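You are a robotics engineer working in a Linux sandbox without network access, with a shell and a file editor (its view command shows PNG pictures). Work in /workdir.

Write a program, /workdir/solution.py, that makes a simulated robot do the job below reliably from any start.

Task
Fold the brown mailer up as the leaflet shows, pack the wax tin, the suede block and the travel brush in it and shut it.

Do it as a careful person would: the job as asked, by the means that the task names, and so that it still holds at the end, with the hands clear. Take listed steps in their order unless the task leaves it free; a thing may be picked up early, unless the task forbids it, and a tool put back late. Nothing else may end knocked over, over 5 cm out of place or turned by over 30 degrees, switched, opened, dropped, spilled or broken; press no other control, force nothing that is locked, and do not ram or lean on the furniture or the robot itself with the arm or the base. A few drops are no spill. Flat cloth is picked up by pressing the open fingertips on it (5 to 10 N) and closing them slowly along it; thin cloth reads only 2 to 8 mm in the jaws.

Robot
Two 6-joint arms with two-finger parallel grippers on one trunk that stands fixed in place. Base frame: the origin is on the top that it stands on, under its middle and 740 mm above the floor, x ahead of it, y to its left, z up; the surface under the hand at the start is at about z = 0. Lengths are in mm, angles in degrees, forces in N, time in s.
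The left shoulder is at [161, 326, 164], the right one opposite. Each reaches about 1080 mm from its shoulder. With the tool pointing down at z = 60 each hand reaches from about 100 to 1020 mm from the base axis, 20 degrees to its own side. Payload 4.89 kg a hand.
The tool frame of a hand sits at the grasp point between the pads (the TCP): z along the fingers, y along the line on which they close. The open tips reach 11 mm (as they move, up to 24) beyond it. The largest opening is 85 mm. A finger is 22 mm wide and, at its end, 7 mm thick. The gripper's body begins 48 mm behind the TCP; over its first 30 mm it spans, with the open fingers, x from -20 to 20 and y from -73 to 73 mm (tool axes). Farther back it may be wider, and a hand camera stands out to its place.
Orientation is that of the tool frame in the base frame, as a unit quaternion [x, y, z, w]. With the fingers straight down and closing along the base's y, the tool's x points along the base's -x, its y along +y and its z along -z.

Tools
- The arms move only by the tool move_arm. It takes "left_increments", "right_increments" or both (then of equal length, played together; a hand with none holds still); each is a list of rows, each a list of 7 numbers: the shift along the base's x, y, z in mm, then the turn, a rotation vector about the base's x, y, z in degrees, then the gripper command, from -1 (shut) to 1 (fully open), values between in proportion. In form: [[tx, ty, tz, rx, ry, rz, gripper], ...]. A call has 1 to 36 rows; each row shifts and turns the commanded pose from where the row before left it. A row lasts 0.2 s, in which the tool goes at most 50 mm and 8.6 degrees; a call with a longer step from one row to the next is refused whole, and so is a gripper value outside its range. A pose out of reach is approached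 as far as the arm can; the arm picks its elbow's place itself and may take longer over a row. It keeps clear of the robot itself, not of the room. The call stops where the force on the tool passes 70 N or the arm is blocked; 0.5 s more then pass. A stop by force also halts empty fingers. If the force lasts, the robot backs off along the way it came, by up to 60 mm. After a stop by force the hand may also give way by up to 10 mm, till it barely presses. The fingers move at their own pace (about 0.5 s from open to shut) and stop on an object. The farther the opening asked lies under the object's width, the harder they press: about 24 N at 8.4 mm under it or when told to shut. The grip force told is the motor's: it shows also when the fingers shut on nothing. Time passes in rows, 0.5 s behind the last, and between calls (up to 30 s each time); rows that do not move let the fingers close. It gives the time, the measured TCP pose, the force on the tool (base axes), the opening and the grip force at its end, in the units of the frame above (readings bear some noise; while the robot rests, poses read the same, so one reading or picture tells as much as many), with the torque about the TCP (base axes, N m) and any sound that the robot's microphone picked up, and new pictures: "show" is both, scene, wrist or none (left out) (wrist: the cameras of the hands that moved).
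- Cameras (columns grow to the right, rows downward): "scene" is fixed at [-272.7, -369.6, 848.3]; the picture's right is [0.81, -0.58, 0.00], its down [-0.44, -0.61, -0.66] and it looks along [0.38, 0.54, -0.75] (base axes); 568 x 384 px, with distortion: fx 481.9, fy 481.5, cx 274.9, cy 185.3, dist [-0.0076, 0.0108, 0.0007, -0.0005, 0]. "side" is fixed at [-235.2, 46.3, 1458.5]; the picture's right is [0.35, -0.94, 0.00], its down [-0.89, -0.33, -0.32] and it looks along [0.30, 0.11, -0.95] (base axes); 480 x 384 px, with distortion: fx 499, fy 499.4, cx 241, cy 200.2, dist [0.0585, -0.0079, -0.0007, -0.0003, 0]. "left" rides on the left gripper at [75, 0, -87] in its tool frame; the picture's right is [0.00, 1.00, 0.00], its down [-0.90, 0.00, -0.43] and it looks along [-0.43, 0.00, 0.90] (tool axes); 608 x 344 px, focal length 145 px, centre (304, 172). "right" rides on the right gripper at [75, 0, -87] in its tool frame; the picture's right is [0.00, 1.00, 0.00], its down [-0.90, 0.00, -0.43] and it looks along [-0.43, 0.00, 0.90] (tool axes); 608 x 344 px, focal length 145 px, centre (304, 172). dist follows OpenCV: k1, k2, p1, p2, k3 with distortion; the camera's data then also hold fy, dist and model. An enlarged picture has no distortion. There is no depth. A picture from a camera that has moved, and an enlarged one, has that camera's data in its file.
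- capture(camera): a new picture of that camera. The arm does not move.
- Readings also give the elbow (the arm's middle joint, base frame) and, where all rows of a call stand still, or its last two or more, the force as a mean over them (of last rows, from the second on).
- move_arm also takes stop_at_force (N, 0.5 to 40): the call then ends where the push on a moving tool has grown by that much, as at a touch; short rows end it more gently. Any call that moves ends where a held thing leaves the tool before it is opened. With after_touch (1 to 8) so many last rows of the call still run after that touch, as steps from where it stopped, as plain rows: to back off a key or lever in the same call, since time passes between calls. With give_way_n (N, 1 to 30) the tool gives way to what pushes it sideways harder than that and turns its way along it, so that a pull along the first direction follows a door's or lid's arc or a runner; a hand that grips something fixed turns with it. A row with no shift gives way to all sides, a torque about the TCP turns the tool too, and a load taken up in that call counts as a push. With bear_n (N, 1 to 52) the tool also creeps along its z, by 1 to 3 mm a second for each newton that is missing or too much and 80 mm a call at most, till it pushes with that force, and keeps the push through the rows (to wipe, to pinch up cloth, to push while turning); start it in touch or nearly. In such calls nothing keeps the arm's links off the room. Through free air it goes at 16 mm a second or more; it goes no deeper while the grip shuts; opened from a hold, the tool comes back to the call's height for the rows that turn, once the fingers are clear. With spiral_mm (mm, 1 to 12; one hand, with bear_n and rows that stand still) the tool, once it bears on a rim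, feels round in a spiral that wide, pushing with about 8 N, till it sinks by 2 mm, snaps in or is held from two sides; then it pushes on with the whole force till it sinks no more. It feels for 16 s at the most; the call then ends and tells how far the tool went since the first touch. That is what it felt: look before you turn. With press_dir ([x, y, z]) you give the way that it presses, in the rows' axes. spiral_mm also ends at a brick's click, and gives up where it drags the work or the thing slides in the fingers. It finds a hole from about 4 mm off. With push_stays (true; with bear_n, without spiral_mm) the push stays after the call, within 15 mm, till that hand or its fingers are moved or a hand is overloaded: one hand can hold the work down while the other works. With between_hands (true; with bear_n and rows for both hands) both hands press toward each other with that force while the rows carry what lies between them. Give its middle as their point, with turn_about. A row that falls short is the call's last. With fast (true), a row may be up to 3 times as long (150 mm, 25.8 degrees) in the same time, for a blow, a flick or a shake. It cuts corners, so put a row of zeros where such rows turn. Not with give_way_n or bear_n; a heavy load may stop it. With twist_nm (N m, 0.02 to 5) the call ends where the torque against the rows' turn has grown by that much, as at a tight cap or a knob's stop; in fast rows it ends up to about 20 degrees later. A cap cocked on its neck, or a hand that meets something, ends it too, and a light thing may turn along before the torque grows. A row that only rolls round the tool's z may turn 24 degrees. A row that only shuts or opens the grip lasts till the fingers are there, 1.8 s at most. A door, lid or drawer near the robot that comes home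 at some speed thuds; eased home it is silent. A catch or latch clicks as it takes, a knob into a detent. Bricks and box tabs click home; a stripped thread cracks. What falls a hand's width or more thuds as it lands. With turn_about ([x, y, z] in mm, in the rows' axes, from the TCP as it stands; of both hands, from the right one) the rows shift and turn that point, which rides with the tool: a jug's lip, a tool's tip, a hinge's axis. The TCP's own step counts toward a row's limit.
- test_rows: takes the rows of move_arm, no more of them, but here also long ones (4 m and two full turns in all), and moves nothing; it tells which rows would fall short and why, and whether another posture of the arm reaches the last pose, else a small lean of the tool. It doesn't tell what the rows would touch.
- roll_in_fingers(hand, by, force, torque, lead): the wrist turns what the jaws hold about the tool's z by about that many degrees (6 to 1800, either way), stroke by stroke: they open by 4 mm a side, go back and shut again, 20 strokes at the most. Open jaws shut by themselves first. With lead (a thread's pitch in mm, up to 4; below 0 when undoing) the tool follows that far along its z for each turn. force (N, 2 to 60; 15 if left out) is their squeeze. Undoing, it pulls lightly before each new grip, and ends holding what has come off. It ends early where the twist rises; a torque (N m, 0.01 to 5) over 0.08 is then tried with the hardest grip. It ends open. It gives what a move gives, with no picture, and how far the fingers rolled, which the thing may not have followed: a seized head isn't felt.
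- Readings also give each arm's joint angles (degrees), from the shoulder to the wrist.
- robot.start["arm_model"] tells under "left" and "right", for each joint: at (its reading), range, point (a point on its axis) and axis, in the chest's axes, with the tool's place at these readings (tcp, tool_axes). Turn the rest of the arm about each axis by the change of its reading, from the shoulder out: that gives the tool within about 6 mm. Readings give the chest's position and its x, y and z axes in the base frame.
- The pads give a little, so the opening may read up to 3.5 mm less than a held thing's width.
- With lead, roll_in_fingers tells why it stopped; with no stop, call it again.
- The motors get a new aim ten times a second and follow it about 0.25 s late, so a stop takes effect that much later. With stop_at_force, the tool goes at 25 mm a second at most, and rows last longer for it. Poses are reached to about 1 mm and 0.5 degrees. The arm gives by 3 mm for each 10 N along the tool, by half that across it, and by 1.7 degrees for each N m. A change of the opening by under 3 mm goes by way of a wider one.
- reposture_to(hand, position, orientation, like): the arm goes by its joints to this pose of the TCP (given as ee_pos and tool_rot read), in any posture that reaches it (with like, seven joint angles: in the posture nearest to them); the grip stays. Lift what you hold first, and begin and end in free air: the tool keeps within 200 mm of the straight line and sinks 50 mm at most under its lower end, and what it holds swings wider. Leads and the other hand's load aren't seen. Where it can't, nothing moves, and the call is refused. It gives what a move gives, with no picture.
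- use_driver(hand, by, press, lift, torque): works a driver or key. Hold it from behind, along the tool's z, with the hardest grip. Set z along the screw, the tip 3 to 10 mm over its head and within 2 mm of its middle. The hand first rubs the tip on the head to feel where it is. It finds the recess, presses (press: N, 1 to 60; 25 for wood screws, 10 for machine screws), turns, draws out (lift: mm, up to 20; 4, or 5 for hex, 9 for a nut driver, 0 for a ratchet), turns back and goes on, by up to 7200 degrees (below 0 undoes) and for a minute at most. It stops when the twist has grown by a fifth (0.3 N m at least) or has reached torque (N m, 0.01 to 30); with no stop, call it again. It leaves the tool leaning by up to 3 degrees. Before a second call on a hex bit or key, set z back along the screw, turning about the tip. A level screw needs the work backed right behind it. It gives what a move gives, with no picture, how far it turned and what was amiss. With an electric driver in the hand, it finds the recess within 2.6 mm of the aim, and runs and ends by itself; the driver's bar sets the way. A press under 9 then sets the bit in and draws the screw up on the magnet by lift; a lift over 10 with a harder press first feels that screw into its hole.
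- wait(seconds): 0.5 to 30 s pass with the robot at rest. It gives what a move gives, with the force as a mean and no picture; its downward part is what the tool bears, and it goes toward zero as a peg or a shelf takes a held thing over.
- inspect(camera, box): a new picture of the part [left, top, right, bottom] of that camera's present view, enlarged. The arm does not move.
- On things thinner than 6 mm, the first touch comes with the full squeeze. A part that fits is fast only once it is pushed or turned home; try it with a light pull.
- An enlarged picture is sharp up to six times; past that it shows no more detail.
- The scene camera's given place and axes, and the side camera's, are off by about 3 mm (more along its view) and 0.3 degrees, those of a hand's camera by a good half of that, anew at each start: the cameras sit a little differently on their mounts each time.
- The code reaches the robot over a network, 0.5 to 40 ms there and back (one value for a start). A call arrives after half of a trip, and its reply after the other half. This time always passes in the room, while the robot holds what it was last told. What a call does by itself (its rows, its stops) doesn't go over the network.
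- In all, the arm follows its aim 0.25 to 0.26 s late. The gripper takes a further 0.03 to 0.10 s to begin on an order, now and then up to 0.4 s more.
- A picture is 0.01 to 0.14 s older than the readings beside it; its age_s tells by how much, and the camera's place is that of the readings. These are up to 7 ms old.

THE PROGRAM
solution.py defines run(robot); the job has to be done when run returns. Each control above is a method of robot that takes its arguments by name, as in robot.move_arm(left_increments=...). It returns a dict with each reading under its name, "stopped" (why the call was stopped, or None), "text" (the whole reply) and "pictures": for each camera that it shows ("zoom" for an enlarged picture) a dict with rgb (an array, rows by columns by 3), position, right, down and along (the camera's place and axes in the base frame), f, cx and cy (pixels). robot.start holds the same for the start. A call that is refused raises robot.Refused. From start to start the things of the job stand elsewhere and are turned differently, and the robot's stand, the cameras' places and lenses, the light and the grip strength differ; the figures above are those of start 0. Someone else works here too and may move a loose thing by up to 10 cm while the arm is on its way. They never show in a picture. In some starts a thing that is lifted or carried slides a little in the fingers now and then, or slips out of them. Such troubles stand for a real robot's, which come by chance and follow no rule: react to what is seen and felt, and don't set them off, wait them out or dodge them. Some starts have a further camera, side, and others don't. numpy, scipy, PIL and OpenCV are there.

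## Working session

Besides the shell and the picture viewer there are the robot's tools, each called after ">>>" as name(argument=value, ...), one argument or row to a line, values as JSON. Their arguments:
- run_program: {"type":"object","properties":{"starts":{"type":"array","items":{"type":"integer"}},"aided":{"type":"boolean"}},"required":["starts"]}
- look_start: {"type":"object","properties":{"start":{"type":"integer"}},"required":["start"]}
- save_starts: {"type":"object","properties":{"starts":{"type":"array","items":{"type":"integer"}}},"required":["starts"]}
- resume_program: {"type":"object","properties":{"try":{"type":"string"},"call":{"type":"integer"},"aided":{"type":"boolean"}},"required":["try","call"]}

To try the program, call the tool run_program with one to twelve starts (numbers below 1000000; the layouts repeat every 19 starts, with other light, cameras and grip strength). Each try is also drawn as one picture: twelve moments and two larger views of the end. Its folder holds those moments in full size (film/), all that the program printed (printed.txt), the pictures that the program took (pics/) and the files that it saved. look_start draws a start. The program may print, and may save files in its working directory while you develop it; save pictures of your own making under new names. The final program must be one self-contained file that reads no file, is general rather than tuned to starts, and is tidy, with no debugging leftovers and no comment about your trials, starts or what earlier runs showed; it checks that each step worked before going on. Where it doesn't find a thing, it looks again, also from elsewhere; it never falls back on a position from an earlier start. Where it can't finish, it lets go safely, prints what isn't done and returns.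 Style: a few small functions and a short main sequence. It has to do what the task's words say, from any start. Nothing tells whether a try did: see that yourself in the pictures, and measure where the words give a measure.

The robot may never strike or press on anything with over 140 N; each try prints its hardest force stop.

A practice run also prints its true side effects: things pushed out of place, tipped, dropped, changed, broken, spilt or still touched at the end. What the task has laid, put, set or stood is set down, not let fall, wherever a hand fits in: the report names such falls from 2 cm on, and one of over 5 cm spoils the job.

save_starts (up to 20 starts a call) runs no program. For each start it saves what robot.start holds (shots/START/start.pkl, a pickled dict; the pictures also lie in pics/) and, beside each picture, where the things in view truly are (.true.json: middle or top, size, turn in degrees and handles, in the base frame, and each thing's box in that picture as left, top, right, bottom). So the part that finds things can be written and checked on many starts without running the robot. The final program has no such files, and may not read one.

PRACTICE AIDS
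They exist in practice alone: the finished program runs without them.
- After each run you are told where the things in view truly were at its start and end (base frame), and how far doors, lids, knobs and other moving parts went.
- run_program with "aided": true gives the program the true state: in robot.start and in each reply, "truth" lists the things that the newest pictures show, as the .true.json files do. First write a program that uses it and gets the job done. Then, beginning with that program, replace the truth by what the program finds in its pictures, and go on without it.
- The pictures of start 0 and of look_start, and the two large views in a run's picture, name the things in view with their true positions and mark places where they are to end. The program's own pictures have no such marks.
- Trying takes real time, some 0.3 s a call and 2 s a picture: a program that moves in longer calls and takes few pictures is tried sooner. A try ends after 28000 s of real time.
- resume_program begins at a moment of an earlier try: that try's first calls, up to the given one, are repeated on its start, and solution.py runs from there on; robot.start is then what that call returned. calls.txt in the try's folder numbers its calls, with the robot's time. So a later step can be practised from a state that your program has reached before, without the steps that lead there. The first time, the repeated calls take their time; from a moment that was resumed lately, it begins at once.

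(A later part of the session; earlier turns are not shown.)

>>> run_program(
  starts=[141,142,163,171,172,173,174,175,176,164,166,170],
  aided=true,
)

```text
start 141: the program ran to its end; ended at 610 s after 311 calls; force stops 0; side effects: none; picture: runs/044_start141/film.png
truly, at the start (base frame, mm): brown mailer middle [98.0, -184.0, 1.0], turned -65.0 degrees; wax tin middle [195.0, -340.0, 11.0], turned -7.0 degrees; brown mailer inside top [101.0, -182.0, 2.0], turned -65.0 degrees; suede block middle [241.0, 96.0, 8.0], turned 160.0 degrees; travel brush middle [358.0, -335.0, 11.0], turned 175.0 degrees; mailer leaflet middle [521.0, 217.0, 133.0], turned -77.0 degrees; brown mailer tuck flap middle [310.0, -87.0, 1.0], turned to -0.0 degrees (shut 90.0, open 0.0); brown mailer lid middle [241.0, -118.0, 1.0], turned to -0.0 degrees (shut 90.0, open 0.0); brown mailer right lid wing middle [284.0, -209.0, 1.0], turned to 0.0 degrees (shut 90.0, open 0.0); brown mailer left lid wing middle [200.0, -26.0, 1.0], turned to 0.0 degrees (shut 90.0, open 0.0); brown mailer back wall middle [170.0, -151.0, 1.0], turned to 0.0 degrees (shut 90.0, open 0.0); brown mailer right back ear middle [212.0, -246.0, 1.0], turned to 0.0 degrees (shut 90.0, open 0.0); brown mailer left back ear middle [125.0, -56.0, 1.0], turned to 0.0 degrees (shut 90.0, open 0.0)
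truly, at the end (base frame, mm): brown mailer middle [241.0, -36.0, 1.0], turned -88.0 degrees; brown mailer inside top [245.0, -36.0, 2.0], turned -88.0 degrees; suede block middle [275.0, -49.0, 10.0], turned -89.0 degrees; travel brush middle [245.0, -6.0, 13.0], turned -177.0 degrees; brown mailer right wall top middle [245.0, -120.0, 63.0], turned to 83.2 degrees (shut 90.0, open 0.0); brown mailer left wall top middle [238.0, 47.0, 63.0], turned to 85.4 degrees (shut 90.0, open 0.0); brown mailer right back ear middle [272.0, -119.0, 30.0], turned to 89.4 degrees (shut 90.0, open 0.0); brown mailer right lid wing middle [245.0, -113.0, 40.0], turned to 92.9 degrees (shut 90.0, open 0.0); brown mailer left back ear middle [266.0, 48.0, 30.0], turned to 89.4 degrees (shut 90.0, open 0.0); brown mailer left lid wing middle [239.0, 40.0, 40.0], turned to 92.5 degrees (shut 90.0, open 0.0); brown mailer right outer wall middle [245.0, -122.0, 32.0], turned to 89.6 degrees (shut 90.0, open 0.0); brown mailer right inner wall middle [245.0, -117.0, 33.0], turned to 96.1 degrees (shut 90.0, open 0.0); brown mailer left outer wall middle [238.0, 50.0, 32.0], turned to 89.6 degrees (shut 90.0, open 0.0); brown mailer left inner wall middle [238.0, 44.0, 33.0], turned to 93.9 degrees (shut 90.0, open 0.0); brown mailer right front ear middle [217.0, -121.0, 31.0], turned to 89.4 degrees (shut 90.0, open 0.0); brown mailer left front ear middle [210.0, 46.0, 31.0], turned to 89.4 degrees (shut 90.0, open 0.0)
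truly, parts that move: brown mailer tuck flap turns from 90 (shut) to 0 (open) degrees: -0 at the start, -0 to 106.2 on the way, 88.8 at the end; brown mailer lid turns from 90 (shut) to 0 (open) degrees: -0 at the start, -72.4 to 90.7 on the way, 90.7 at the end; brown mailer right lid wing turns from 90 (shut) to 0 (open) degrees: 0 at the start, 0 to 172 on the way, 92.9 at the end; brown mailer left lid wing turns from 90 (shut) to 0 (open) degrees: 0 at the start, 0 to 172 on the way, 92.5 at the end; brown mailer back wall turns from 90 (shut) to 0 (open) degrees: 0 at the start, -0.1 to 148.4 on the way, 90 at the end; brown mailer right back ear turns from 90 (shut) to 0 (open) degrees: 0 at the start, -25.5 to 146.8 on the way, 89.4 at the end; brown mailer left back ear turns from 90 (shut) to 0 (open) degrees: 0 at the start, -25.5 to 146.8 on the way, 89.4 at the end; brown mailer right outer wall turns from 90 (shut) to 0 (open) degrees: -0 at the start, -0 to 90.4 on the way, 89.6 at the end
The mailer is folded, packed and shut.

start 142: the program ran to its end; ended at 604 s after 302 calls; force stops 0; side effects: none; picture: runs/044_start142/film.png
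truly, at the start (base frame, mm): brown mailer middle [154.0, -21.0, 1.0], turned -60.0 degrees; wax tin middle [171.0, -174.0, 11.0], turned 70.0 degrees; brown mailer inside top [157.0, -19.0, 2.0], turned -60.0 degrees; suede block middle [160.0, 335.0, 8.0], turned -14.0 degrees; travel brush middle [172.0, -293.0, 11.0], turned 63.0 degrees; brown mailer tuck flap middle [355.0, 97.0, 1.0], turned to -0.0 degrees (shut 90.0, open 0.0); brown mailer right lid wing middle [341.0, -27.0, 1.0], turned to 0.0 degrees (shut 90.0, open 0.0); brown mailer lid middle [290.0, 59.0, 1.0], turned to -0.0 degrees (shut 90.0, open 0.0); mailer leaflet middle [487.0, 422.0, 133.0], turned -104.0 degrees; brown mailer left lid wing middle [239.0, 146.0, 1.0], turned to 0.0 degrees (shut 90.0, open 0.0); brown mailer right back ear middle [274.0, -72.0, 1.0], turned to 0.0 degrees (shut 90.0, open 0.0); brown mailer back wall middle [222.0, 19.0, 1.0], turned to -0.0 degrees (shut 90.0, open 0.0); brown mailer left back ear middle [168.0, 109.0, 1.0], turned to 0.0 degrees (shut 90.0, open 0.0)
truly, at the end (base frame, mm): brown mailer middle [249.0, -13.0, 1.0], turned -88.0 degrees; wax tin middle [236.0, -37.0, 11.0], turned 159.0 degrees; brown mailer inside top [253.0, -13.0, 2.0], turned -88.0 degrees; suede block middle [281.0, -26.0, 10.0], turned 92.0 degrees; travel brush middle [253.0, 19.0, 13.0], turned 3.0 degrees; brown mailer right wall top middle [252.0, -97.0, 63.0], turned to 84.3 degrees (shut 90.0, open 0.0); brown mailer left wall top middle [246.0, 71.0, 63.0], turned to 86.2 degrees (shut 90.0, open 0.0); brown mailer right back ear middle [278.0, -96.0, 30.0], turned to 89.4 degrees (shut 90.0, open 0.0); brown mailer left back ear middle [272.0,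 71.0, 30.0], turned to 89.4 degrees (shut 90.0, open 0.0); brown mailer right lid wing middle [252.0, -89.0, 38.0], turned to 93.2 degrees (shut 90.0, open 0.0); brown mailer left lid wing middle [246.0, 63.0, 38.0], turned to 92.8 degrees (shut 90.0, open 0.0); brown mailer right outer wall middle [252.0, -99.0, 32.0], turned to 89.6 degrees (shut 90.0, open 0.0); brown mailer left outer wall middle [245.0, 73.0, 32.0], turned to 89.6 degrees (shut 90.0, open 0.0); brown mailer right inner wall middle [251.0, -94.0, 33.0], turned to 95.0 degrees (shut 90.0, open 0.0); brown mailer left inner wall middle [246.0, 68.0, 33.0], turned to 93.1 degrees (shut 90.0, open 0.0); brown mailer right front ear middle [223.0, -98.0, 31.0], turned to 89.4 degrees (shut 90.0, open 0.0)
truly, parts that move: brown mailer tuck flap turns from 90 (shut) to 0 (open) degrees: -0 at the start, -0 to 108.5 on the way, 88.3 at the end; brown mailer right lid wing turns from 90 (shut) to 0 (open) degrees: 0 at the start, 0 to 172 on the way, 93.2 at the end; brown mailer lid turns from 90 (shut) to 0 (open) degrees: -0 at the start, -76.6 to 91.3 on the way, 91.2 at the end; brown mailer left lid wing turns from 90 (shut) to 0 (open) degrees: 0 at the start, 0 to 172 on the way, 92.8 at the end; brown mailer right back ear turns from 90 (shut) to 0 (open) degrees: 0 at the start, -27.7 to 149.4 on the way, 89.4 at the end; brown mailer back wall turns from 90 (shut) to 0 (open) degrees: -0 at the start, -0.1 to 149.4 on the way, 91.2 at the end; brown mailer left back ear turns from 90 (shut) to 0 (open) degrees: 0 at the start, -27.7 to 148.4 on the way, 89.4 at the end; brown mailer right inner wall turns from 90 (shut) to 0 (open) degrees: 0 at the start, -0.1 to 125 on the way, 95 at the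 end
The mailer is folded, packed and shut.

start 163: the program ran to its end; ended at 683 s after 348 calls; force stops 0; side effects: none; picture: runs/044_start163/film.png
truly, at the start (base frame, mm): brown mailer middle [222.0, -91.0, 1.0], turned 87.0 degrees; wax tin middle [122.0, 287.0, 9.0], turned 106.0 degrees; brown mailer inside top [218.0, -90.0, 2.0], turned 87.0 degrees; suede block middle [248.0, -439.0, 8.0], turned 70.0 degrees; travel brush middle [22.0, 124.0, 11.0], turned 173.0 degrees; brown mailer left front ear middle [295.0, -199.0, 1.0], turned to -0.0 degrees (shut 90.0, open 0.0); brown mailer left inner wall middle [213.0, -273.0, 1.0], turned to -0.0 degrees (shut 90.0, open 0.0); brown mailer right front ear middle [305.0, 10.0, 1.0], turned to -0.0 degrees (shut 90.0, open 0.0); brown mailer left wall top middle [215.0, -241.0, 1.0], turned to -0.0 degrees (shut 90.0, open 0.0); brown mailer left outer wall middle [216.0, -207.0, 1.0], turned to -0.0 degrees (shut 90.0, open 0.0); brown mailer front wall middle [301.0, -94.0, 1.0], turned to -0.0 degrees (shut 90.0, open 0.0); brown mailer right inner wall middle [231.0, 92.0, 1.0], turned to -0.0 degrees (shut 90.0, open 0.0); brown mailer right wall top middle [230.0, 60.0, 1.0], turned to -0.0 degrees (shut 90.0, open 0.0); brown mailer right outer wall middle [228.0, 26.0, 1.0], turned to -0.0 degrees (shut 90.0, open 0.0)
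truly, at the end (base frame, mm): brown mailer middle [247.0, -32.0, 1.0], turned -93.0 degrees; wax tin middle [236.0, -54.0, 11.0], turned -90.0 degrees; brown mailer inside top [251.0, -32.0, 2.0], turned -93.0 degrees; travel brush middle [256.0, -1.0, 13.0], turned 178.0 degrees; brown mailer right wall top middle [242.0, -115.0, 63.0], turned to 84.1 degrees (shut 90.0, open 0.0); brown mailer left wall top middle [252.0, 52.0, 63.0], turned to 84.8 degrees (shut 90.0, open 0.0); brown mailer right back ear middle [269.0, -117.0, 30.0], turned to 89.4 degrees (shut 90.0, open 0.0); brown mailer left back ear middle [279.0, 50.0, 30.0], turned to 89.4 degrees (shut 90.0, open 0.0); brown mailer right lid wing middle [245.0, -108.0, 38.0], turned to 92.8 degrees (shut 90.0, open 0.0); brown mailer left lid wing middle [253.0, 44.0, 38.0], turned to 93.3 degrees (shut 90.0, open 0.0); brown mailer right outer wall middle [242.0, -118.0, 32.0], turned to 89.6 degrees (shut 90.0, open 0.0); brown mailer left outer wall middle [252.0, 54.0, 32.0], turned to 89.6 degrees (shut 90.0, open 0.0); brown mailer right inner wall middle [242.0, -113.0, 33.0], turned to 95.2 degrees (shut 90.0, open 0.0); brown mailer left inner wall middle [251.0, 49.0, 33.0], turned to 94.5 degrees (shut 90.0, open 0.0); brown mailer right front ear middle [213.0, -114.0, 31.0], turned to 89.4 degrees (shut 90.0, open 0.0); brown mailer left front ear middle [223.0, 53.0, 31.0], turned to 89.4 degrees (shut 90.0, open 0.0)
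truly, parts that move: brown mailer left front ear turns from 90 (shut) to 0 (open) degrees: -0 at the start, -27.3 to 92.3 on the way, 89.4 at the end; brown mailer left inner wall turns from 90 (shut) to 0 (open) degrees: -0 at the start, -0.1 to 125.6 on the way, 94.5 at the end; brown mailer right front ear turns from 90 (shut) to 0 (open) degrees: -0 at the start, -27.3 to 95.4 on the way, 89.4 at the end; brown mailer left wall top turns from 90 (shut) to 0 (open) degrees: -0 at the start, -0.1 to 88.2 on the way, 84.8 at the end; brown mailer left outer wall turns from 90 (shut) to 0 (open) degrees: -0 at the start, -0 to 90.4 on the way, 89.6 at the end; brown mailer front wall turns from 90 (shut) to 0 (open) degrees: -0 at the start, -0 to 149.1 on the way, 87.8 at the end; brown mailer right inner wall turns from 90 (shut) to 0 (open) degrees: -0 at the start, -0.1 to 126.3 on the way, 95.2 at the end; brown mailer right wall top turns from 90 (shut) to 0 (open) degrees: -0 at the start, -0 to 88.1 on the way, 84.1 at the end
The mailer is folded, packed and shut.

start 171: the program ran to its end; ended at 603 s after 307 calls; force stops 0; side effects: none; picture: runs/044_start171/film.png
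truly, at the start (base frame, mm): brown mailer middle [52.0, 166.0, 1.0], turned -126.0 degrees; wax tin middle [133.0, -148.0, 9.0], turned -144.0 degrees; brown mailer inside top [55.0, 164.0, 2.0], turned -126.0 degrees; suede block middle [291.0, 280.0, 8.0], turned -93.0 degrees; travel brush middle [379.0, -31.0, 11.0], turned 124.0 degrees; mailer leaflet middle [517.0, 552.0, 133.0], turned -87.0 degrees; brown mailer left inner wall middle [160.0, 314.0, 1.0], turned to -0.0 degrees (shut 90.0, open 0.0); brown mailer tuck flap middle [240.0, 29.0, 1.0], turned to -0.0 degrees (shut 90.0, open 0.0); brown mailer left wall top middle [141.0, 288.0, 1.0], turned to -0.0 degrees (shut 90.0, open 0.0); brown mailer left lid wing middle [239.0, 154.0, 1.0], turned to 0.0 degrees (shut 90.0, open 0.0); brown mailer left back ear middle [176.0, 205.0, 1.0], turned to 0.0 degrees (shut 90.0, open 0.0); brown mailer left outer wall middle [121.0, 261.0, 1.0], turned to -0.0 degrees (shut 90.0, open 0.0); brown mailer lid middle [179.0, 73.0, 1.0], turned to -0.0 degrees (shut 90.0, open 0.0)
truly, at the end (base frame, mm): brown mailer middle [248.0, -23.0, 1.0], turned -93.0 degrees; wax tin middle [236.0, -53.0, 11.0], turned 123.0 degrees; brown mailer inside top [252.0, -24.0, 2.0], turned -93.0 degrees; suede block middle [277.0, -41.0, 10.0], turned 87.0 degrees; travel brush middle [254.0, 6.0, 13.0], turned -3.0 degrees; brown mailer left wall top middle [252.0, 60.0, 63.0], turned to 85.4 degrees (shut 90.0, open 0.0); brown mailer right wall top middle [244.0, -107.0, 63.0], turned to 84.0 degrees (shut 90.0, open 0.0); brown mailer left back ear middle [280.0, 59.0, 30.0], turned to 89.4 degrees (shut 90.0, open 0.0); brown mailer left lid wing middle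 [253.0, 53.0, 41.0], turned to 92.3 degrees (shut 90.0, open 0.0); brown mailer right back ear middle [271.0, -108.0, 30.0], turned to 89.4 degrees (shut 90.0, open 0.0); brown mailer right lid wing middle [245.0, -100.0, 41.0], turned to 92.8 degrees (shut 90.0, open 0.0); brown mailer left outer wall middle [252.0, 62.0, 32.0], turned to 89.6 degrees (shut 90.0, open 0.0); brown mailer left inner wall middle [252.0, 57.0, 33.0], turned to 93.9 degrees (shut 90.0, open 0.0); brown mailer right outer wall middle [243.0, -109.0, 32.0], turned to 89.6 degrees (shut 90.0, open 0.0); brown mailer right inner wall middle [244.0, -104.0, 33.0], turned to 95.3 degrees (shut 90.0, open 0.0); brown mailer right front ear middle [215.0, -105.0, 31.0], turned to 89.4 degrees (shut 90.0, open 0.0)
truly, parts that move: brown mailer left inner wall turns from 90 (shut) to 0 (open) degrees: -0 at the start, -0.4 to 125.3 on the way, 93.9 at the end; brown mailer tuck flap turns from 90 (shut) to 0 (open) degrees: -0 at the start, -0 to 109.9 on the way, 89.5 at the end; brown mailer left wall top turns from 90 (shut) to 0 (open) degrees: -0 at the start, -0.1 to 88 on the way, 85.4 at the end; brown mailer left lid wing turns from 90 (shut) to 0 (open) degrees: 0 at the start, 0 to 172 on the way, 92.3 at the end; brown mailer left back ear turns from 90 (shut) to 0 (open) degrees: 0 at the start, -26.9 to 148.8 on the way, 89.4 at the end; brown mailer left outer wall turns from 90 (shut) to 0 (open) degrees: -0 at the start, -0 to 90.4 on the way, 89.6 at the end; brown mailer lid turns from 90 (shut) to 0 (open) degrees: -0 at the start, -77.1 to 89.9 on the way, 89.9 at the end; brown mailer back wall turns from 90 (shut) to 0 (open) degrees: -0 at the start, -0.1 to 148.9 on the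 way, 89.4 at the end
The mailer is folded, packed and shut.

start 172: the program ran to its end; ended at 655 s after 345 calls; force stops 1, the hardest at 70 N; side effects: none; picture: runs/044_start172/film.png
truly, at the start (base frame, mm): brown mailer middle [132.0, 63.0, 1.0], turned -86.0 degrees; wax tin middle [81.0, -286.0, 9.0], turned -180.0 degrees; brown mailer inside top [136.0, 63.0, 2.0], turned -86.0 degrees; suede block middle [24.0, 269.0, 8.0], turned 140.0 degrees; travel brush middle [289.0, -278.0, 11.0], turned 122.0 degrees; mailer leaflet middle [493.0, 354.0, 133.0], turned -77.0 degrees; brown mailer tuck flap middle [365.0, 80.0, 1.0], turned to -0.0 degrees (shut 90.0, open 0.0); brown mailer left lid wing middle [283.0, 175.0, 1.0], turned to 0.0 degrees (shut 90.0, open 0.0); brown mailer lid middle [290.0, 74.0, 1.0], turned to -0.0 degrees (shut 90.0, open 0.0); brown mailer right lid wing middle [297.0, -26.0, 1.0], turned to 0.0 degrees (shut 90.0, open 0.0); brown mailer left back ear middle [202.0, 173.0, 1.0], turned to 0.0 degrees (shut 90.0, open 0.0); brown mailer back wall middle [211.0, 69.0, 1.0], turned to -0.0 degrees (shut 90.0, open 0.0); brown mailer right back ear middle [217.0, -36.0, 1.0], turned to 0.0 degrees (shut 90.0, open 0.0)
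truly, at the end (base frame, mm): brown mailer middle [248.0, -19.0, 1.0], turned -92.0 degrees; brown mailer inside top [252.0, -20.0, 2.0], turned -92.0 degrees; suede block middle [280.0, -37.0, 10.0], turned 87.0 degrees; travel brush middle [251.0, 11.0, 13.0], turned -2.0 degrees; brown mailer left wall top middle [251.0, 64.0, 63.0], turned to 85.2 degrees (shut 90.0, open 0.0); brown mailer right wall top middle [245.0, -103.0, 63.0], turned to 83.6 degrees (shut 90.0, open 0.0); brown mailer left back ear middle [279.0, 63.0, 31.0], turned to 89.4 degrees (shut 90.0, open 0.0); brown mailer right back ear middle [273.0, -104.0, 31.0], turned to 89.4 degrees (shut 90.0, open 0.0); brown mailer left lid wing middle [254.0, 57.0, 39.0], turned to 92.8 degrees (shut 90.0, open 0.0); brown mailer right lid wing middle [248.0, -96.0, 39.0], turned to 92.7 degrees (shut 90.0, open 0.0); brown mailer left outer wall middle [251.0, 67.0, 32.0], turned to 89.6 degrees (shut 90.0, open 0.0); brown mailer left inner wall middle [251.0, 61.0, 33.0], turned to 94.1 degrees (shut 90.0, open 0.0); brown mailer right outer wall middle [245.0, -105.0, 32.0], turned to 89.6 degrees (shut 90.0, open 0.0); brown mailer right inner wall middle [245.0, -100.0, 33.0], turned to 95.7 degrees (shut 90.0, open 0.0); brown mailer left front ear middle [222.0, 65.0, 31.0], turned to 89.4 degrees (shut 90.0, open 0.0); brown mailer right front ear middle [216.0, -102.0, 31.0], turned to 89.4 degrees (shut 90.0, open 0.0)
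truly, parts that move: brown mailer tuck flap turns from 90 (shut) to 0 (open) degrees: -0 at the start, -0 to 110.5 on the way, 86.4 at the end; brown mailer left lid wing turns from 90 (shut) to 0 (open) degrees: 0 at the start, 0 to 172 on the way, 92.8 at the end; brown mailer lid turns from 90 (shut) to 0 (open) degrees: -0 at the start, -75.5 to 93 on the way, 92.9 at the end; brown mailer right lid wing turns from 90 (shut) to 0 (open) degrees: 0 at the start, 0 to 172 on the way, 92.7 at the end; brown mailer left back ear turns from 90 (shut) to 0 (open) degrees: 0 at the start, -27.7 to 148.5 on the way, 89.4 at the end; brown mailer back wall turns from 90 (shut) to 0 (open) degrees: -0 at the start, -0.1 to 149.8 on the way, 88.7 at the end; brown mailer right back ear turns from 90 (shut) to 0 (open) degrees: 0 at the start, -27.7 to 142.1 on the way, 89.4 at the end; brown mailer right inner wall turns from 90 (shut) to 0 (open) degrees: -0 at the start, -0 to 125.5 on the way, 95.7 at the end
The mailer is folded, packed and shut.

start 173: the program ran to its end; ended at 492 s after 238 calls; force stops 0; side effects: none; picture: runs/044_start173/film.png
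truly, at the start (base frame, mm): brown mailer middle [178.0, -49.0, 1.0], turned -85.0 degrees; wax tin middle [40.0, -263.0, 9.0], turned -80.0 degrees; brown mailer inside top [182.0, -48.0, 2.0], turned -85.0 degrees; suede block middle [199.0, 252.0, 8.0], turned -19.0 degrees; travel brush middle [308.0, -275.0, 11.0], turned 135.0 degrees; brown mailer tuck flap middle [410.0, -28.0, 1.0], turned to -0.0 degrees (shut 90.0, open 0.0); brown mailer lid middle [336.0, -35.0, 1.0], turned to -0.0 degrees (shut 90.0, open 0.0); brown mailer right lid wing middle [345.0, -135.0, 1.0], turned to 0.0 degrees (shut 90.0, open 0.0); brown mailer left lid wing middle [327.0, 65.0, 1.0], turned to 0.0 degrees (shut 90.0, open 0.0); brown mailer back wall middle [258.0, -42.0, 1.0], turned to -0.0 degrees (shut 90.0, open 0.0); brown mailer right back ear middle [265.0, -146.0, 1.0], turned to 0.0 degrees (shut 90.0, open 0.0); brown mailer left back ear middle [247.0, 62.0, 1.0], turned to 0.0 degrees (shut 90.0, open 0.0); brown mailer right outer wall middle [189.0, -165.0, 1.0], turned to -0.0 degrees (shut 90.0, open 0.0); brown mailer left outer wall middle [168.0, 68.0, 1.0], turned to -0.0 degrees (shut 90.0, open 0.0); brown mailer left wall top middle [165.0, 101.0, 1.0], turned to -0.0 degrees (shut 90.0, open 0.0)
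truly, at the end (base frame, mm): brown mailer middle [253.0, -21.0, 1.0], turned -83.0 degrees; wax tin middle [47.0, -342.0, 9.0], turned -79.0 degrees; brown mailer inside top [257.0, -20.0, 2.0], turned -83.0 degrees; suede block middle [278.0, 284.0, 8.0], turned 0.0 degrees; travel brush middle [340.0, -298.0, 11.0], turned -90.0 degrees; brown mailer right lid wing middle [355.0, -109.0, 97.0], turned to 0.3 degrees (shut 90.0, open 0.0); brown mailer left lid wing middle [329.0, 91.0, 97.0], turned to 0.2 degrees (shut 90.0, open 0.0); brown mailer tuck flap middle [376.0, -4.0, 158.0], turned to 41.0 degrees (shut 90.0, open 0.0); brown mailer right wall top middle [264.0, -104.0, 63.0], turned to 85.6 degrees (shut 90.0, open 0.0); brown mailer right back ear middle [295.0, -99.0, 33.0], turned to 89.4 degrees (shut 90.0, open 0.0); brown mailer right outer wall middle [264.0, -106.0, 32.0], turned to 89.5 degrees (shut 90.0, open 0.0); brown mailer lid middle [342.0, -9.0, 97.0], turned to -36.7 degrees (shut 90.0, open 0.0); brown mailer right inner wall middle [263.0, -101.0, 33.0], turned to 93.7 degrees (shut 90.0, open 0.0); brown mailer left wall top middle [242.0, 63.0, 63.0], turned to 87.0 degrees (shut 90.0, open 0.0); brown mailer right front ear middle [236.0, -107.0, 31.0], turned to 89.4 degrees (shut 90.0, open 0.0); brown mailer left back ear middle [273.0, 66.0, 33.0], turned to 89.4 degrees (shut 90.0, open 0.0)
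truly, parts that move: brown mailer tuck flap turns from 90 (shut) to 0 (open) degrees: -0 at the start, -0 to 58 on the way, 41 at the end; brown mailer lid turns from 90 (shut) to 0 (open) degrees: -0 at the start, -75.7 to 4.2 on the way, -36.7 at the end; brown mailer right lid wing turns from 90 (shut) to 0 (open) degrees: 0 at the start, 0 to 0.4 on the way, 0.3 at the end; brown mailer left lid wing turns from 90 (shut) to 0 (open) degrees: 0 at the start, 0 to 0.3 on the way, 0.2 at the end; brown mailer back wall turns from 90 (shut) to 0 (open) degrees: -0 at the start, -0.1 to 149.2 on the way, 82.6 at the end; brown mailer right back ear turns from 90 (shut) to 0 (open) degrees: 0 at the start, -27.7 to 148.5 on the way, 89.4 at the end; brown mailer left back ear turns from 90 (shut) to 0 (open) degrees: 0 at the start, -27.7 to 149 on the way, 89.4 at the end; brown mailer right outer wall turns from 90 (shut) to 0 (open) degrees: -0 at the start, -0 to 90.4 on the way, 89.5 at the end
Not finished: the wax tin could not be moved

start 174: the program ran to its end; ended at 597 s after 295 calls; force stops 0; side effects: none; picture: runs/044_start174/film.png
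truly, at the start (base frame, mm): brown mailer middle [203.0, 14.0, 1.0], turned -86.0 degrees; wax tin middle [69.0, -250.0, 9.0], turned -54.0 degrees; brown mailer inside top [207.0, 14.0, 2.0], turned -86.0 degrees; suede block middle [81.0, 182.0, 8.0], turned 167.0 degrees; travel brush middle [217.0, -138.0, 13.0], turned 168.0 degrees; brown mailer tuck flap middle [436.0, 29.0, 1.0], turned to -0.0 degrees (shut 90.0, open 0.0); brown mailer left lid wing middle [354.0, 125.0, 1.0], turned to 0.0 degrees (shut 90.0, open 0.0); brown mailer lid middle [361.0, 24.0, 1.0], turned to -0.0 degrees (shut 90.0, open 0.0); mailer leaflet middle [514.0, 441.0, 133.0], turned -81.0 degrees; brown mailer left back ear middle [274.0, 123.0, 1.0], turned to 0.0 degrees (shut 90.0, open 0.0); brown mailer right lid wing middle [368.0, -76.0, 1.0], turned to 0.0 degrees (shut 90.0, open 0.0); brown mailer back wall middle [283.0, 19.0, 1.0], turned to -0.0 degrees (shut 90.0, open 0.0); brown mailer right back ear middle [288.0, -85.0, 1.0], turned to 0.0 degrees (shut 90.0, open 0.0); brown mailer left outer wall middle [195.0, 130.0, 1.0], turned to -0.0 degrees (shut 90.0, open 0.0); brown mailer left wall top middle [193.0, 164.0, 1.0], turned to -0.0 degrees (shut 90.0, open 0.0)
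truly, at the end (base frame, mm): brown mailer middle [256.0, -22.0, 1.0], turned -87.0 degrees; wax tin middle [244.0, -47.0, 11.0], turned 82.0 degrees; brown mailer inside top [260.0, -21.0, 2.0], turned -87.0 degrees; suede block middle [289.0, -34.0, 10.0], turned 93.0 degrees; travel brush middle [260.0, 10.0, 13.0], turned 2.0 degrees; brown mailer left wall top middle [252.0, 62.0, 63.0], turned to 88.7 degrees (shut 90.0, open 0.0); brown mailer right wall top middle [259.0, -105.0, 63.0], turned to 85.9 degrees (shut 90.0, open 0.0); brown mailer left back ear middle [279.0, 63.0, 30.0], turned to 89.4 degrees (shut 90.0, open 0.0); brown mailer left lid wing middle [254.0, 55.0, 39.0], turned to 92.5 degrees (shut 90.0, open 0.0); brown mailer right back ear middle [287.0, -104.0, 30.0], turned to 89.4 degrees (shut 90.0, open 0.0); brown mailer left outer wall middle [252.0, 64.0, 32.0], turned to 89.6 degrees (shut 90.0, open 0.0); brown mailer left inner wall middle [252.0, 59.0, 33.0], turned to 90.6 degrees (shut 90.0, open 0.0); brown mailer right lid wing middle [261.0, -98.0, 39.0], turned to 92.4 degrees (shut 90.0, open 0.0); brown mailer right outer wall middle [259.0, -107.0, 32.0], turned to 89.6 degrees (shut 90.0, open 0.0); brown mailer right inner wall middle [259.0, -102.0, 33.0], turned to 93.4 degrees (shut 90.0, open 0.0); brown mailer left front ear middle [224.0, 61.0, 31.0], turned to 89.4 degrees (shut 90.0, open 0.0)
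truly, parts that move: brown mailer tuck flap turns from 90 (shut) to 0 (open) degrees: -0 at the start, -0 to 106.1 on the way, 88 at the end; brown mailer left lid wing turns from 90 (shut) to 0 (open) degrees: 0 at the start, 0 to 172 on the way, 92.5 at the end; brown mailer lid turns from 90 (shut) to 0 (open) degrees: -0 at the start, -77.2 to 91.5 on the way, 91.5 at the end; brown mailer left back ear turns from 90 (shut) to 0 (open) degrees: 0 at the start, -27.7 to 148.8 on the way, 89.4 at the end; brown mailer right lid wing turns from 90 (shut) to 0 (open) degrees: 0 at the start, 0 to 172 on the way, 92.4 at the end; brown mailer back wall turns from 90 (shut) to 0 (open) degrees: -0 at the start, -0.1 to 150.3 on the way, 89.6 at the end; brown mailer right back ear turns from 90 (shut) to 0 (open) degrees: 0 at the start, -27.7 to 149.9 on the way, 89.4 at the end; brown mailer left outer wall turns from 90 (shut) to 0 (open) degrees: -0 at the start, -0 to 90.4 on the way, 89.6 at the end
The mailer is folded, packed and shut.

start 175: the program ran to its end; ended at 596 s after 299 calls; force stops 0; side effects: none; picture: runs/044_start175/film.png
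truly, at the start (base frame, mm): brown mailer middle [142.0, 94.0, 1.0], turned -98.0 degrees; wax tin middle [285.0, -159.0, 9.0], turned -108.0 degrees; brown mailer inside top [146.0, 93.0, 2.0], turned -98.0 degrees; suede block middle [294.0, 257.0, 8.0], turned -54.0 degrees; travel brush middle [129.0, -193.0, 11.0], turned 142.0 degrees; mailer leaflet middle [487.0, 505.0, 133.0], turned -83.0 degrees; brown mailer tuck flap middle [373.0, 61.0, 1.0], turned to -0.0 degrees (shut 90.0, open 0.0); brown mailer left lid wing middle [313.0, 171.0, 1.0], turned to 0.0 degrees (shut 90.0, open 0.0); brown mailer right lid wing middle [285.0, -28.0, 1.0], turned to 0.0 degrees (shut 90.0, open 0.0); brown mailer lid middle [299.0, 72.0, 1.0], turned to -0.0 degrees (shut 90.0, open 0.0); brown mailer left back ear middle [234.0, 186.0, 1.0], turned to 0.0 degrees (shut 90.0, open 0.0)
truly, at the end (base frame, mm): brown mailer middle [242.0, -17.0, 1.0], turned -88.0 degrees; wax tin middle [229.0, -40.0, 11.0], turned 160.0 degrees; brown mailer inside top [246.0, -17.0, 2.0], turned -88.0 degrees; suede block middle [276.0, -28.0, 10.0], turned 93.0 degrees; travel brush middle [240.0, 15.0, 13.0], turned 3.0 degrees; brown mailer left wall top middle [240.0, 67.0, 63.0], turned to 86.5 degrees (shut 90.0, open 0.0); brown mailer right wall top middle [244.0, -101.0, 63.0], turned to 84.8 degrees (shut 90.0, open 0.0); brown mailer left back ear middle [268.0, 68.0, 31.0], turned to 89.4 degrees (shut 90.0, open 0.0); brown mailer right back ear middle [273.0, -100.0, 31.0], turned to 89.4 degrees (shut 90.0, open 0.0); brown mailer left lid wing middle [243.0, 60.0, 39.0], turned to 92.0 degrees (shut 90.0, open 0.0); brown mailer right lid wing middle [247.0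, -93.0, 39.0], turned to 92.6 degrees (shut 90.0, open 0.0); brown mailer left outer wall middle [240.0, 69.0, 32.0], turned to 89.5 degrees (shut 90.0, open 0.0); brown mailer left inner wall middle [240.0, 64.0, 33.0], turned to 92.9 degrees (shut 90.0, open 0.0); brown mailer right outer wall middle [244.0, -103.0, 32.0], turned to 89.6 degrees (shut 90.0, open 0.0); brown mailer right inner wall middle [244.0, -98.0, 33.0], turned to 94.5 degrees (shut 90.0, open 0.0); brown mailer left front ear middle [211.0, 66.0, 31.0], turned to 89.4 degrees (shut 90.0, open 0.0)
truly, parts that move: brown mailer tuck flap turns from 90 (shut) to 0 (open) degrees: -0 at the start, -0 to 108.9 on the way, 86.2 at the end; brown mailer left lid wing turns from 90 (shut) to 0 (open) degrees: 0 at the start, 0 to 172 on the way, 92 at the end; brown mailer right lid wing turns from 90 (shut) to 0 (open) degrees: 0 at the start, 0 to 172 on the way, 92.6 at the end; brown mailer lid turns from 90 (shut) to 0 (open) degrees: -0 at the start, -74.3 to 93.2 on the way, 93 at the end; brown mailer left back ear turns from 90 (shut) to 0 (open) degrees: 0 at the start, -27.7 to 148.2 on the way, 89.4 at the end; brown mailer back wall turns from 90 (shut) to 0 (open) degrees: -0 at the start, -0.1 to 149.9 on the way, 88.1 at the end; brown mailer left outer wall turns from 90 (shut) to 0 (open) degrees: -0 at the start, -0 to 90.4 on the way, 89.5 at the end; brown mailer left wall top turns from 90 (shut) to 0 (open) degrees: -0 at the start, -0 to 88.7 on the way, 86.5 at the end
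The mailer is folded, packed and shut.

start 176: the program ran to its end; ended at 360 s after 203 calls; force stops 0; side effects: none; picture: runs/044_start176/film.png
truly, at the start (base frame, mm): brown mailer middle [108.0, 169.0, 1.0], turned -99.0 degrees; wax tin middle [139.0, -119.0, 9.0], turned 87.0 degrees; brown mailer inside top [112.0, 168.0, 2.0], turned -99.0 degrees; suede block middle [280.0, 325.0, 8.0], turned 92.0 degrees; travel brush middle [302.0, -36.0, 11.0], turned -74.0 degrees; mailer leaflet middle [477.0, 597.0, 133.0], turned -73.0 degrees; brown mailer tuck flap middle [338.0, 131.0, 1.0], turned to -0.0 degrees (shut 90.0, open 0.0); brown mailer lid middle [264.0, 143.0, 1.0], turned to -0.0 degrees (shut 90.0, open 0.0); brown mailer right lid wing middle [248.0, 44.0, 1.0], turned to 0.0 degrees (shut 90.0, open 0.0); brown mailer left lid wing middle [281.0, 242.0, 1.0], turned to 0.0 degrees (shut 90.0, open 0.0); brown mailer back wall middle [187.0, 156.0, 1.0], turned to -0.0 degrees (shut 90.0, open 0.0); brown mailer right back ear middle [168.0, 53.0, 1.0], turned to 0.0 degrees (shut 90.0, open 0.0); brown mailer left back ear middle [202.0, 259.0, 1.0], turned to 0.0 degrees (shut 90.0, open 0.0)
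truly, at the end (base frame, mm): brown mailer middle [245.0, -17.0, 1.0], turned -90.0 degrees; wax tin middle [341.0, -278.0, 9.0], turned 86.0 degrees; brown mailer inside top [249.0, -17.0, 2.0], turned -90.0 degrees; suede block middle [379.0, 301.0, 8.0], turned 90.0 degrees; travel brush middle [440.0, -238.0, 11.0], turned 90.0 degrees; brown mailer right lid wing middle [379.0, -117.0, 61.0], turned to 0.3 degrees (shut 90.0, open 0.0); brown mailer left lid wing middle [378.0, 84.0, 61.0], turned to 0.2 degrees (shut 90.0, open 0.0); brown mailer tuck flap middle [418.0, -16.0, 125.0], turned to 5.5 degrees (shut 90.0, open 0.0); brown mailer right back ear middle [322.0, -121.0, 10.0], turned to 0.3 degrees (shut 90.0, open 0.0); brown mailer lid middle [379.0, -16.0, 60.0], turned to 38.1 degrees (shut 90.0, open 0.0); brown mailer left back ear middle [321.0, 88.0, 10.0], turned to 0.2 degrees (shut 90.0, open 0.0); brown mailer left inner wall middle [244.0, 166.0, 1.0], turned to -0.0 degrees (shut 90.0, open 0.0); brown mailer left wall top middle [245.0, 133.0, 1.0], turned to -0.0 degrees (shut 90.0, open 0.0); brown mailer right wall top middle [246.0, -167.0, 1.0], turned to -0.0 degrees (shut 90.0, open 0.0); brown mailer right outer wall middle [246.0, -134.0, 1.0], turned to 0.1 degrees (shut 90.0, open 0.0); brown mailer right inner wall middle [246.0, -200.0, 1.0], turned to -0.0 degrees (shut 90.0, open 0.0)
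truly, parts that move: brown mailer tuck flap turns from 90 (shut) to 0 (open) degrees: -0 at the start, -40.1 to 60.3 on the way, 5.5 at the end; brown mailer lid turns from 90 (shut) to 0 (open) degrees: -0 at the start, -0 to 72.1 on the way, 38.1 at the end; brown mailer right lid wing turns from 90 (shut) to 0 (open) degrees: 0 at the start, 0 to 0.4 on the way, 0.3 at the end; brown mailer left lid wing turns from 90 (shut) to 0 (open) degrees: 0 at the start, 0 to 0.3 on the way, 0.2 at the end; brown mailer back wall turns from 90 (shut) to 0 (open) degrees: -0 at the start, -0.1 to 94.2 on the way, 18.6 at the end; brown mailer right back ear turns from 90 (shut) to 0 (open) degrees: 0 at the start, 0 to 0.4 on the way, 0.3 at the end; brown mailer left back ear turns from 90 (shut) to 0 (open) degrees: 0 at the start, 0 to 0.3 on the way, 0.2 at the end; brown mailer left outer wall turns from 90 (shut) to 0 (open) degrees: -0 at the start, -0 to 0.7 on the way, 0.2 at the end
Not finished: the back crease stands at 35 instead of 81 degrees, the lid crease stands at 7 instead of -38 degrees

start 164: the program ran to its end; ended at 780 s after 399 calls; force stops 1, the hardest at 70 N; side effects: none; picture: runs/044_start164/film.png
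truly, at the start (base frame, mm): brown mailer middle [184.0, 44.0, 1.0], turned -92.0 degrees; wax tin middle [62.0, -213.0, 9.0], turned 104.0 degrees; brown mailer inside top [188.0, 43.0, 2.0], turned -92.0 degrees; suede block middle [199.0, 245.0, 10.0], turned 164.0 degrees; travel brush middle [187.0, -145.0, 13.0], turned 49.0 degrees; mailer leaflet middle [445.0, 458.0, 133.0], turned -94.0 degrees; brown mailer right lid wing middle [339.0, -62.0, 1.0], turned to 0.0 degrees (shut 90.0, open 0.0); brown mailer tuck flap middle [417.0, 36.0, 1.0], turned to -0.0 degrees (shut 90.0, open 0.0); brown mailer left lid wing middle [345.0, 139.0, 1.0], turned to 0.0 degrees (shut 90.0, open 0.0); brown mailer lid middle [342.0, 38.0, 1.0], turned to -0.0 degrees (shut 90.0, open 0.0); brown mailer right back ear middle [258.0, -63.0, 1.0], turned to 0.0 degrees (shut 90.0, open 0.0); brown mailer left back ear middle [265.0, 145.0, 1.0], turned to 0.0 degrees (shut 90.0, open 0.0); brown mailer back wall middle [263.0, 41.0, 1.0], turned to -0.0 degrees (shut 90.0, open 0.0); brown mailer right inner wall middle [178.0, -139.0, 1.0], turned to -0.0 degrees (shut 90.0, open 0.0); brown mailer right wall top middle [179.0, -107.0, 1.0], turned to -0.0 degrees (shut 90.0, open 0.0)
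truly, at the end (base frame, mm): brown mailer middle [245.0, -25.0, 1.0], turned -89.0 degrees; wax tin middle [231.0, -55.0, 11.0], turned -152.0 degrees; brown mailer inside top [249.0, -25.0, 2.0], turned -89.0 degrees; suede block middle [279.0, -40.0, 10.0], turned -89.0 degrees; travel brush middle [247.0, 7.0, 13.0], turned 2.0 degrees; brown mailer right wall top middle [247.0, -108.0, 63.0], turned to 84.2 degrees (shut 90.0, open 0.0); brown mailer left wall top middle [243.0, 59.0, 63.0], turned to 86.0 degrees (shut 90.0, open 0.0); brown mailer right back ear middle [275.0, -108.0, 31.0], turned to 89.4 degrees (shut 90.0, open 0.0); brown mailer left back ear middle [272.0, 60.0, 31.0], turned to 89.4 degrees (shut 90.0, open 0.0); brown mailer right lid wing middle [251.0, -101.0, 38.0], turned to 92.2 degrees (shut 90.0, open 0.0); brown mailer left lid wing middle [247.0, 52.0, 38.0], turned to 92.6 degrees (shut 90.0, open 0.0); brown mailer right outer wall middle [247.0, -111.0, 32.0], turned to 89.6 degrees (shut 90.0, open 0.0); brown mailer right inner wall middle [247.0, -105.0, 33.0], turned to 95.1 degrees (shut 90.0, open 0.0); brown mailer left outer wall middle [243.0, 61.0, 32.0], turned to 89.5 degrees (shut 90.0, open 0.0); brown mailer left inner wall middle [243.0, 56.0, 33.0], turned to 93.3 degrees (shut 90.0, open 0.0); brown mailer right front ear middle [218.0, -109.0, 31.0], turned to 89.4 degrees (shut 90.0, open 0.0)
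truly, parts that move: brown mailer right lid wing turns from 90 (shut) to 0 (open) degrees: 0 at the start, 0 to 172 on the way, 92.2 at the end; brown mailer tuck flap turns from 90 (shut) to 0 (open) degrees: -0 at the start, -0 to 108 on the way, 85 at the end; brown mailer left lid wing turns from 90 (shut) to 0 (open) degrees: 0 at the start, 0 to 172 on the way, 92.6 at the end; brown mailer lid turns from 90 (shut) to 0 (open) degrees: -0 at the start, -74.2 to 94.4 on the way, 94.3 at the end; brown mailer right back ear turns from 90 (shut) to 0 (open) degrees: 0 at the start, -26.9 to 145.6 on the way, 89.4 at the end; brown mailer left back ear turns from 90 (shut) to 0 (open) degrees: 0 at the start, -26.9 to 145.7 on the way, 89.4 at the end; brown mailer back wall turns from 90 (shut) to 0 (open) degrees: -0 at the start, -0.1 to 148.9 on the way, 88.2 at the end; brown mailer right inner wall turns from 90 (shut) to 0 (open) degrees: -0 at the start, -0.3 to 130.1 on the way, 95.1 at the end
The mailer is folded, packed and shut.

start 166: the program ran to its end; ended at 695 s after 352 calls; force stops 0; side effects: none; picture: runs/044_start166/film.png
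truly, at the start (base frame, mm): brown mailer middle [154.0, -6.0, 1.0], turned 109.0 degrees; wax tin middle [117.0, 281.0, 9.0], turned -142.0 degrees; brown mailer inside top [150.0, -7.0, 2.0], turned 109.0 degrees; suede block middle [189.0, -296.0, 8.0], turned 42.0 degrees; travel brush middle [212.0, 389.0, 11.0], turned 12.0 degrees; brown mailer left front ear middle [261.0, -80.0, 1.0], turned to -0.0 degrees (shut 90.0, open 0.0); brown mailer front wall middle [229.0, 19.0, 1.0], turned to 0.0 degrees (shut 90.0, open 0.0); brown mailer right front ear middle [195.0, 118.0, 1.0], turned to -0.0 degrees (shut 90.0, open 0.0); brown mailer left outer wall middle [191.0, -117.0, 1.0], turned to -0.0 degrees (shut 90.0, open 0.0); brown mailer left wall top middle [202.0, -148.0, 1.0], turned to -0.0 degrees (shut 90.0, open 0.0); brown mailer left inner wall middle [212.0, -179.0, 1.0], turned to -0.0 degrees (shut 90.0, open 0.0); brown mailer right outer wall middle [117.0, 105.0, 1.0], turned to -0.0 degrees (shut 90.0, open 0.0)
truly, at the end (base frame, mm): brown mailer middle [243.0, -35.0, 1.0], turned -92.0 degrees; wax tin middle [233.0, -61.0, 11.0], turned 53.0 degrees; brown mailer inside top [247.0, -36.0, 2.0], turned -92.0 degrees; suede block middle [274.0, -55.0, 10.0], turned -93.0 degrees; brown mailer left wall top middle [246.0, 48.0, 63.0], turned to 85.3 degrees (shut 90.0, open 0.0); brown mailer right wall top middle [240.0, -119.0, 63.0], turned to 84.5 degrees (shut 90.0, open 0.0); brown mailer left back ear middle [274.0, 47.0, 31.0], turned to 89.4 degrees (shut 90.0, open 0.0); brown mailer right back ear middle [268.0, -120.0, 31.0], turned to 89.4 degrees (shut 90.0, open 0.0); brown mailer left lid wing middle [249.0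, 41.0, 38.0], turned to 92.5 degrees (shut 90.0, open 0.0); brown mailer right lid wing middle [243.0, -112.0, 38.0], turned to 92.3 degrees (shut 90.0, open 0.0); brown mailer left outer wall middle [246.0, 51.0, 32.0], turned to 89.6 degrees (shut 90.0, open 0.0); brown mailer left inner wall middle [246.0, 45.0, 33.0], turned to 94.0 degrees (shut 90.0, open 0.0); brown mailer right outer wall middle [240.0, -121.0, 32.0], turned to 89.6 degrees (shut 90.0, open 0.0); brown mailer right inner wall middle [240.0, -116.0, 33.0], turned to 94.8 degrees (shut 90.0, open 0.0); brown mailer left front ear middle [218.0, 49.0, 31.0], turned to 89.4 degrees (shut 90.0, open 0.0); brown mailer right front ear middle [211.0, -118.0, 31.0], turned to 89.4 degrees (shut 90.0, open 0.0)
truly, parts that move: brown mailer left front ear turns from 90 (shut) to 0 (open) degrees: -0 at the start, -27.7 to 94.1 on the way, 89.4 at the end; brown mailer front wall turns from 90 (shut) to 0 (open) degrees: 0 at the start, 0 to 149.4 on the way, 87.7 at the end; brown mailer right front ear turns from 90 (shut) to 0 (open) degrees: -0 at the start, -27.7 to 93.1 on the way, 89.4 at the end; brown mailer left outer wall turns from 90 (shut) to 0 (open) degrees: -0 at the start, -0 to 90.4 on the way, 89.6 at the end; brown mailer left wall top turns from 90 (shut) to 0 (open) degrees: -0 at the start, -0 to 88.2 on the way, 85.3 at the end; brown mailer left inner wall turns from 90 (shut) to 0 (open) degrees: -0 at the start, -0 to 125.1 on the way, 94 at the end; brown mailer right outer wall turns from 90 (shut) to 0 (open) degrees: -0 at the start, -0 to 90.4 on the way, 89.6 at the end; brown mailer left back ear turns from 90 (shut) to 0 (open) degrees: 0 at the start, -27.1 to 147.8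 on the way, 89.4 at the end
The mailer is folded, packed and shut.

start 170: the program ran to its end; ended at 580 s after 295 calls; force stops 0; side effects: none; picture: runs/044_start170/film.png
truly, at the start (base frame, mm): brown mailer middle [163.0, 87.0, 1.0], turned -98.0 degrees; wax tin middle [214.0, -307.0, 9.0], turned 135.0 degrees; brown mailer inside top [167.0, 87.0, 2.0], turned -98.0 degrees; suede block middle [220.0, 367.0, 8.0], turned -56.0 degrees; travel brush middle [356.0, -197.0, 11.0], turned -60.0 degrees; mailer leaflet middle [459.0, 447.0, 133.0], turned -94.0 degrees; brown mailer tuck flap middle [394.0, 55.0, 1.0], turned to -0.0 degrees (shut 90.0, open 0.0); brown mailer right lid wing middle [306.0, -34.0, 1.0], turned to 0.0 degrees (shut 90.0, open 0.0); brown mailer left lid wing middle [334.0, 165.0, 1.0], turned to 0.0 degrees (shut 90.0, open 0.0); brown mailer lid middle [320.0, 65.0, 1.0], turned to -0.0 degrees (shut 90.0, open 0.0)
truly, at the end (base frame, mm): brown mailer middle [248.0, -25.0, 1.0], turned -88.0 degrees; wax tin middle [235.0, -49.0, 11.0], turned -25.0 degrees; brown mailer inside top [252.0, -25.0, 2.0], turned -88.0 degrees; suede block middle [280.0, -39.0, 10.0], turned 92.0 degrees; travel brush middle [254.0, 7.0, 13.0], turned 3.0 degrees; brown mailer left wall top middle [245.0, 59.0, 63.0], turned to 84.5 degrees (shut 90.0, open 0.0); brown mailer right wall top middle [251.0, -109.0, 63.0], turned to 85.0 degrees (shut 90.0, open 0.0); brown mailer left back ear middle [273.0, 60.0, 31.0], turned to 89.4 degrees (shut 90.0, open 0.0); brown mailer left lid wing middle [248.0, 52.0, 39.0], turned to 92.4 degrees (shut 90.0, open 0.0); brown mailer right back ear middle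 [279.0, -108.0, 31.0], turned to 89.4 degrees (shut 90.0, open 0.0); brown mailer right lid wing middle [254.0, -101.0, 39.0], turned to 92.2 degrees (shut 90.0, open 0.0); brown mailer left outer wall middle [245.0, 61.0, 32.0], turned to 89.6 degrees (shut 90.0, open 0.0); brown mailer left inner wall middle [245.0, 56.0, 33.0], turned to 94.8 degrees (shut 90.0, open 0.0); brown mailer right outer wall middle [251.0, -111.0, 32.0], turned to 89.6 degrees (shut 90.0, open 0.0); brown mailer right inner wall middle [251.0, -106.0, 33.0], turned to 94.3 degrees (shut 90.0, open 0.0); brown mailer left front ear middle [216.0, 57.0, 31.0], turned to 89.4 degrees (shut 90.0, open 0.0)
truly, parts that move: brown mailer tuck flap turns from 90 (shut) to 0 (open) degrees: -0 at the start, -0 to 108.8 on the way, 86.5 at the end; brown mailer right lid wing turns from 90 (shut) to 0 (open) degrees: 0 at the start, 0 to 172 on the way, 92.2 at the end; brown mailer left lid wing turns from 90 (shut) to 0 (open) degrees: 0 at the start, 0 to 172 on the way, 92.4 at the end; brown mailer lid turns from 90 (shut) to 0 (open) degrees: -0 at the start, -76.6 to 93 on the way, 92.7 at the end; brown mailer left back ear turns from 90 (shut) to 0 (open) degrees: 0 at the start, -27.7 to 149.3 on the way, 89.4 at the end; brown mailer back wall turns from 90 (shut) to 0 (open) degrees: -0 at the start, -0.1 to 150.4 on the way, 88.3 at the end; brown mailer left outer wall turns from 90 (shut) to 0 (open) degrees: -0 at the start, -0 to 90.4 on the way, 89.6 at the end; brown mailer left wall top turns from 90 (shut) to 0 (open) degrees: -0 at the start, -0 to 88 on the way, 84.5 at the end
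The mailer is folded, packed and shut.
```

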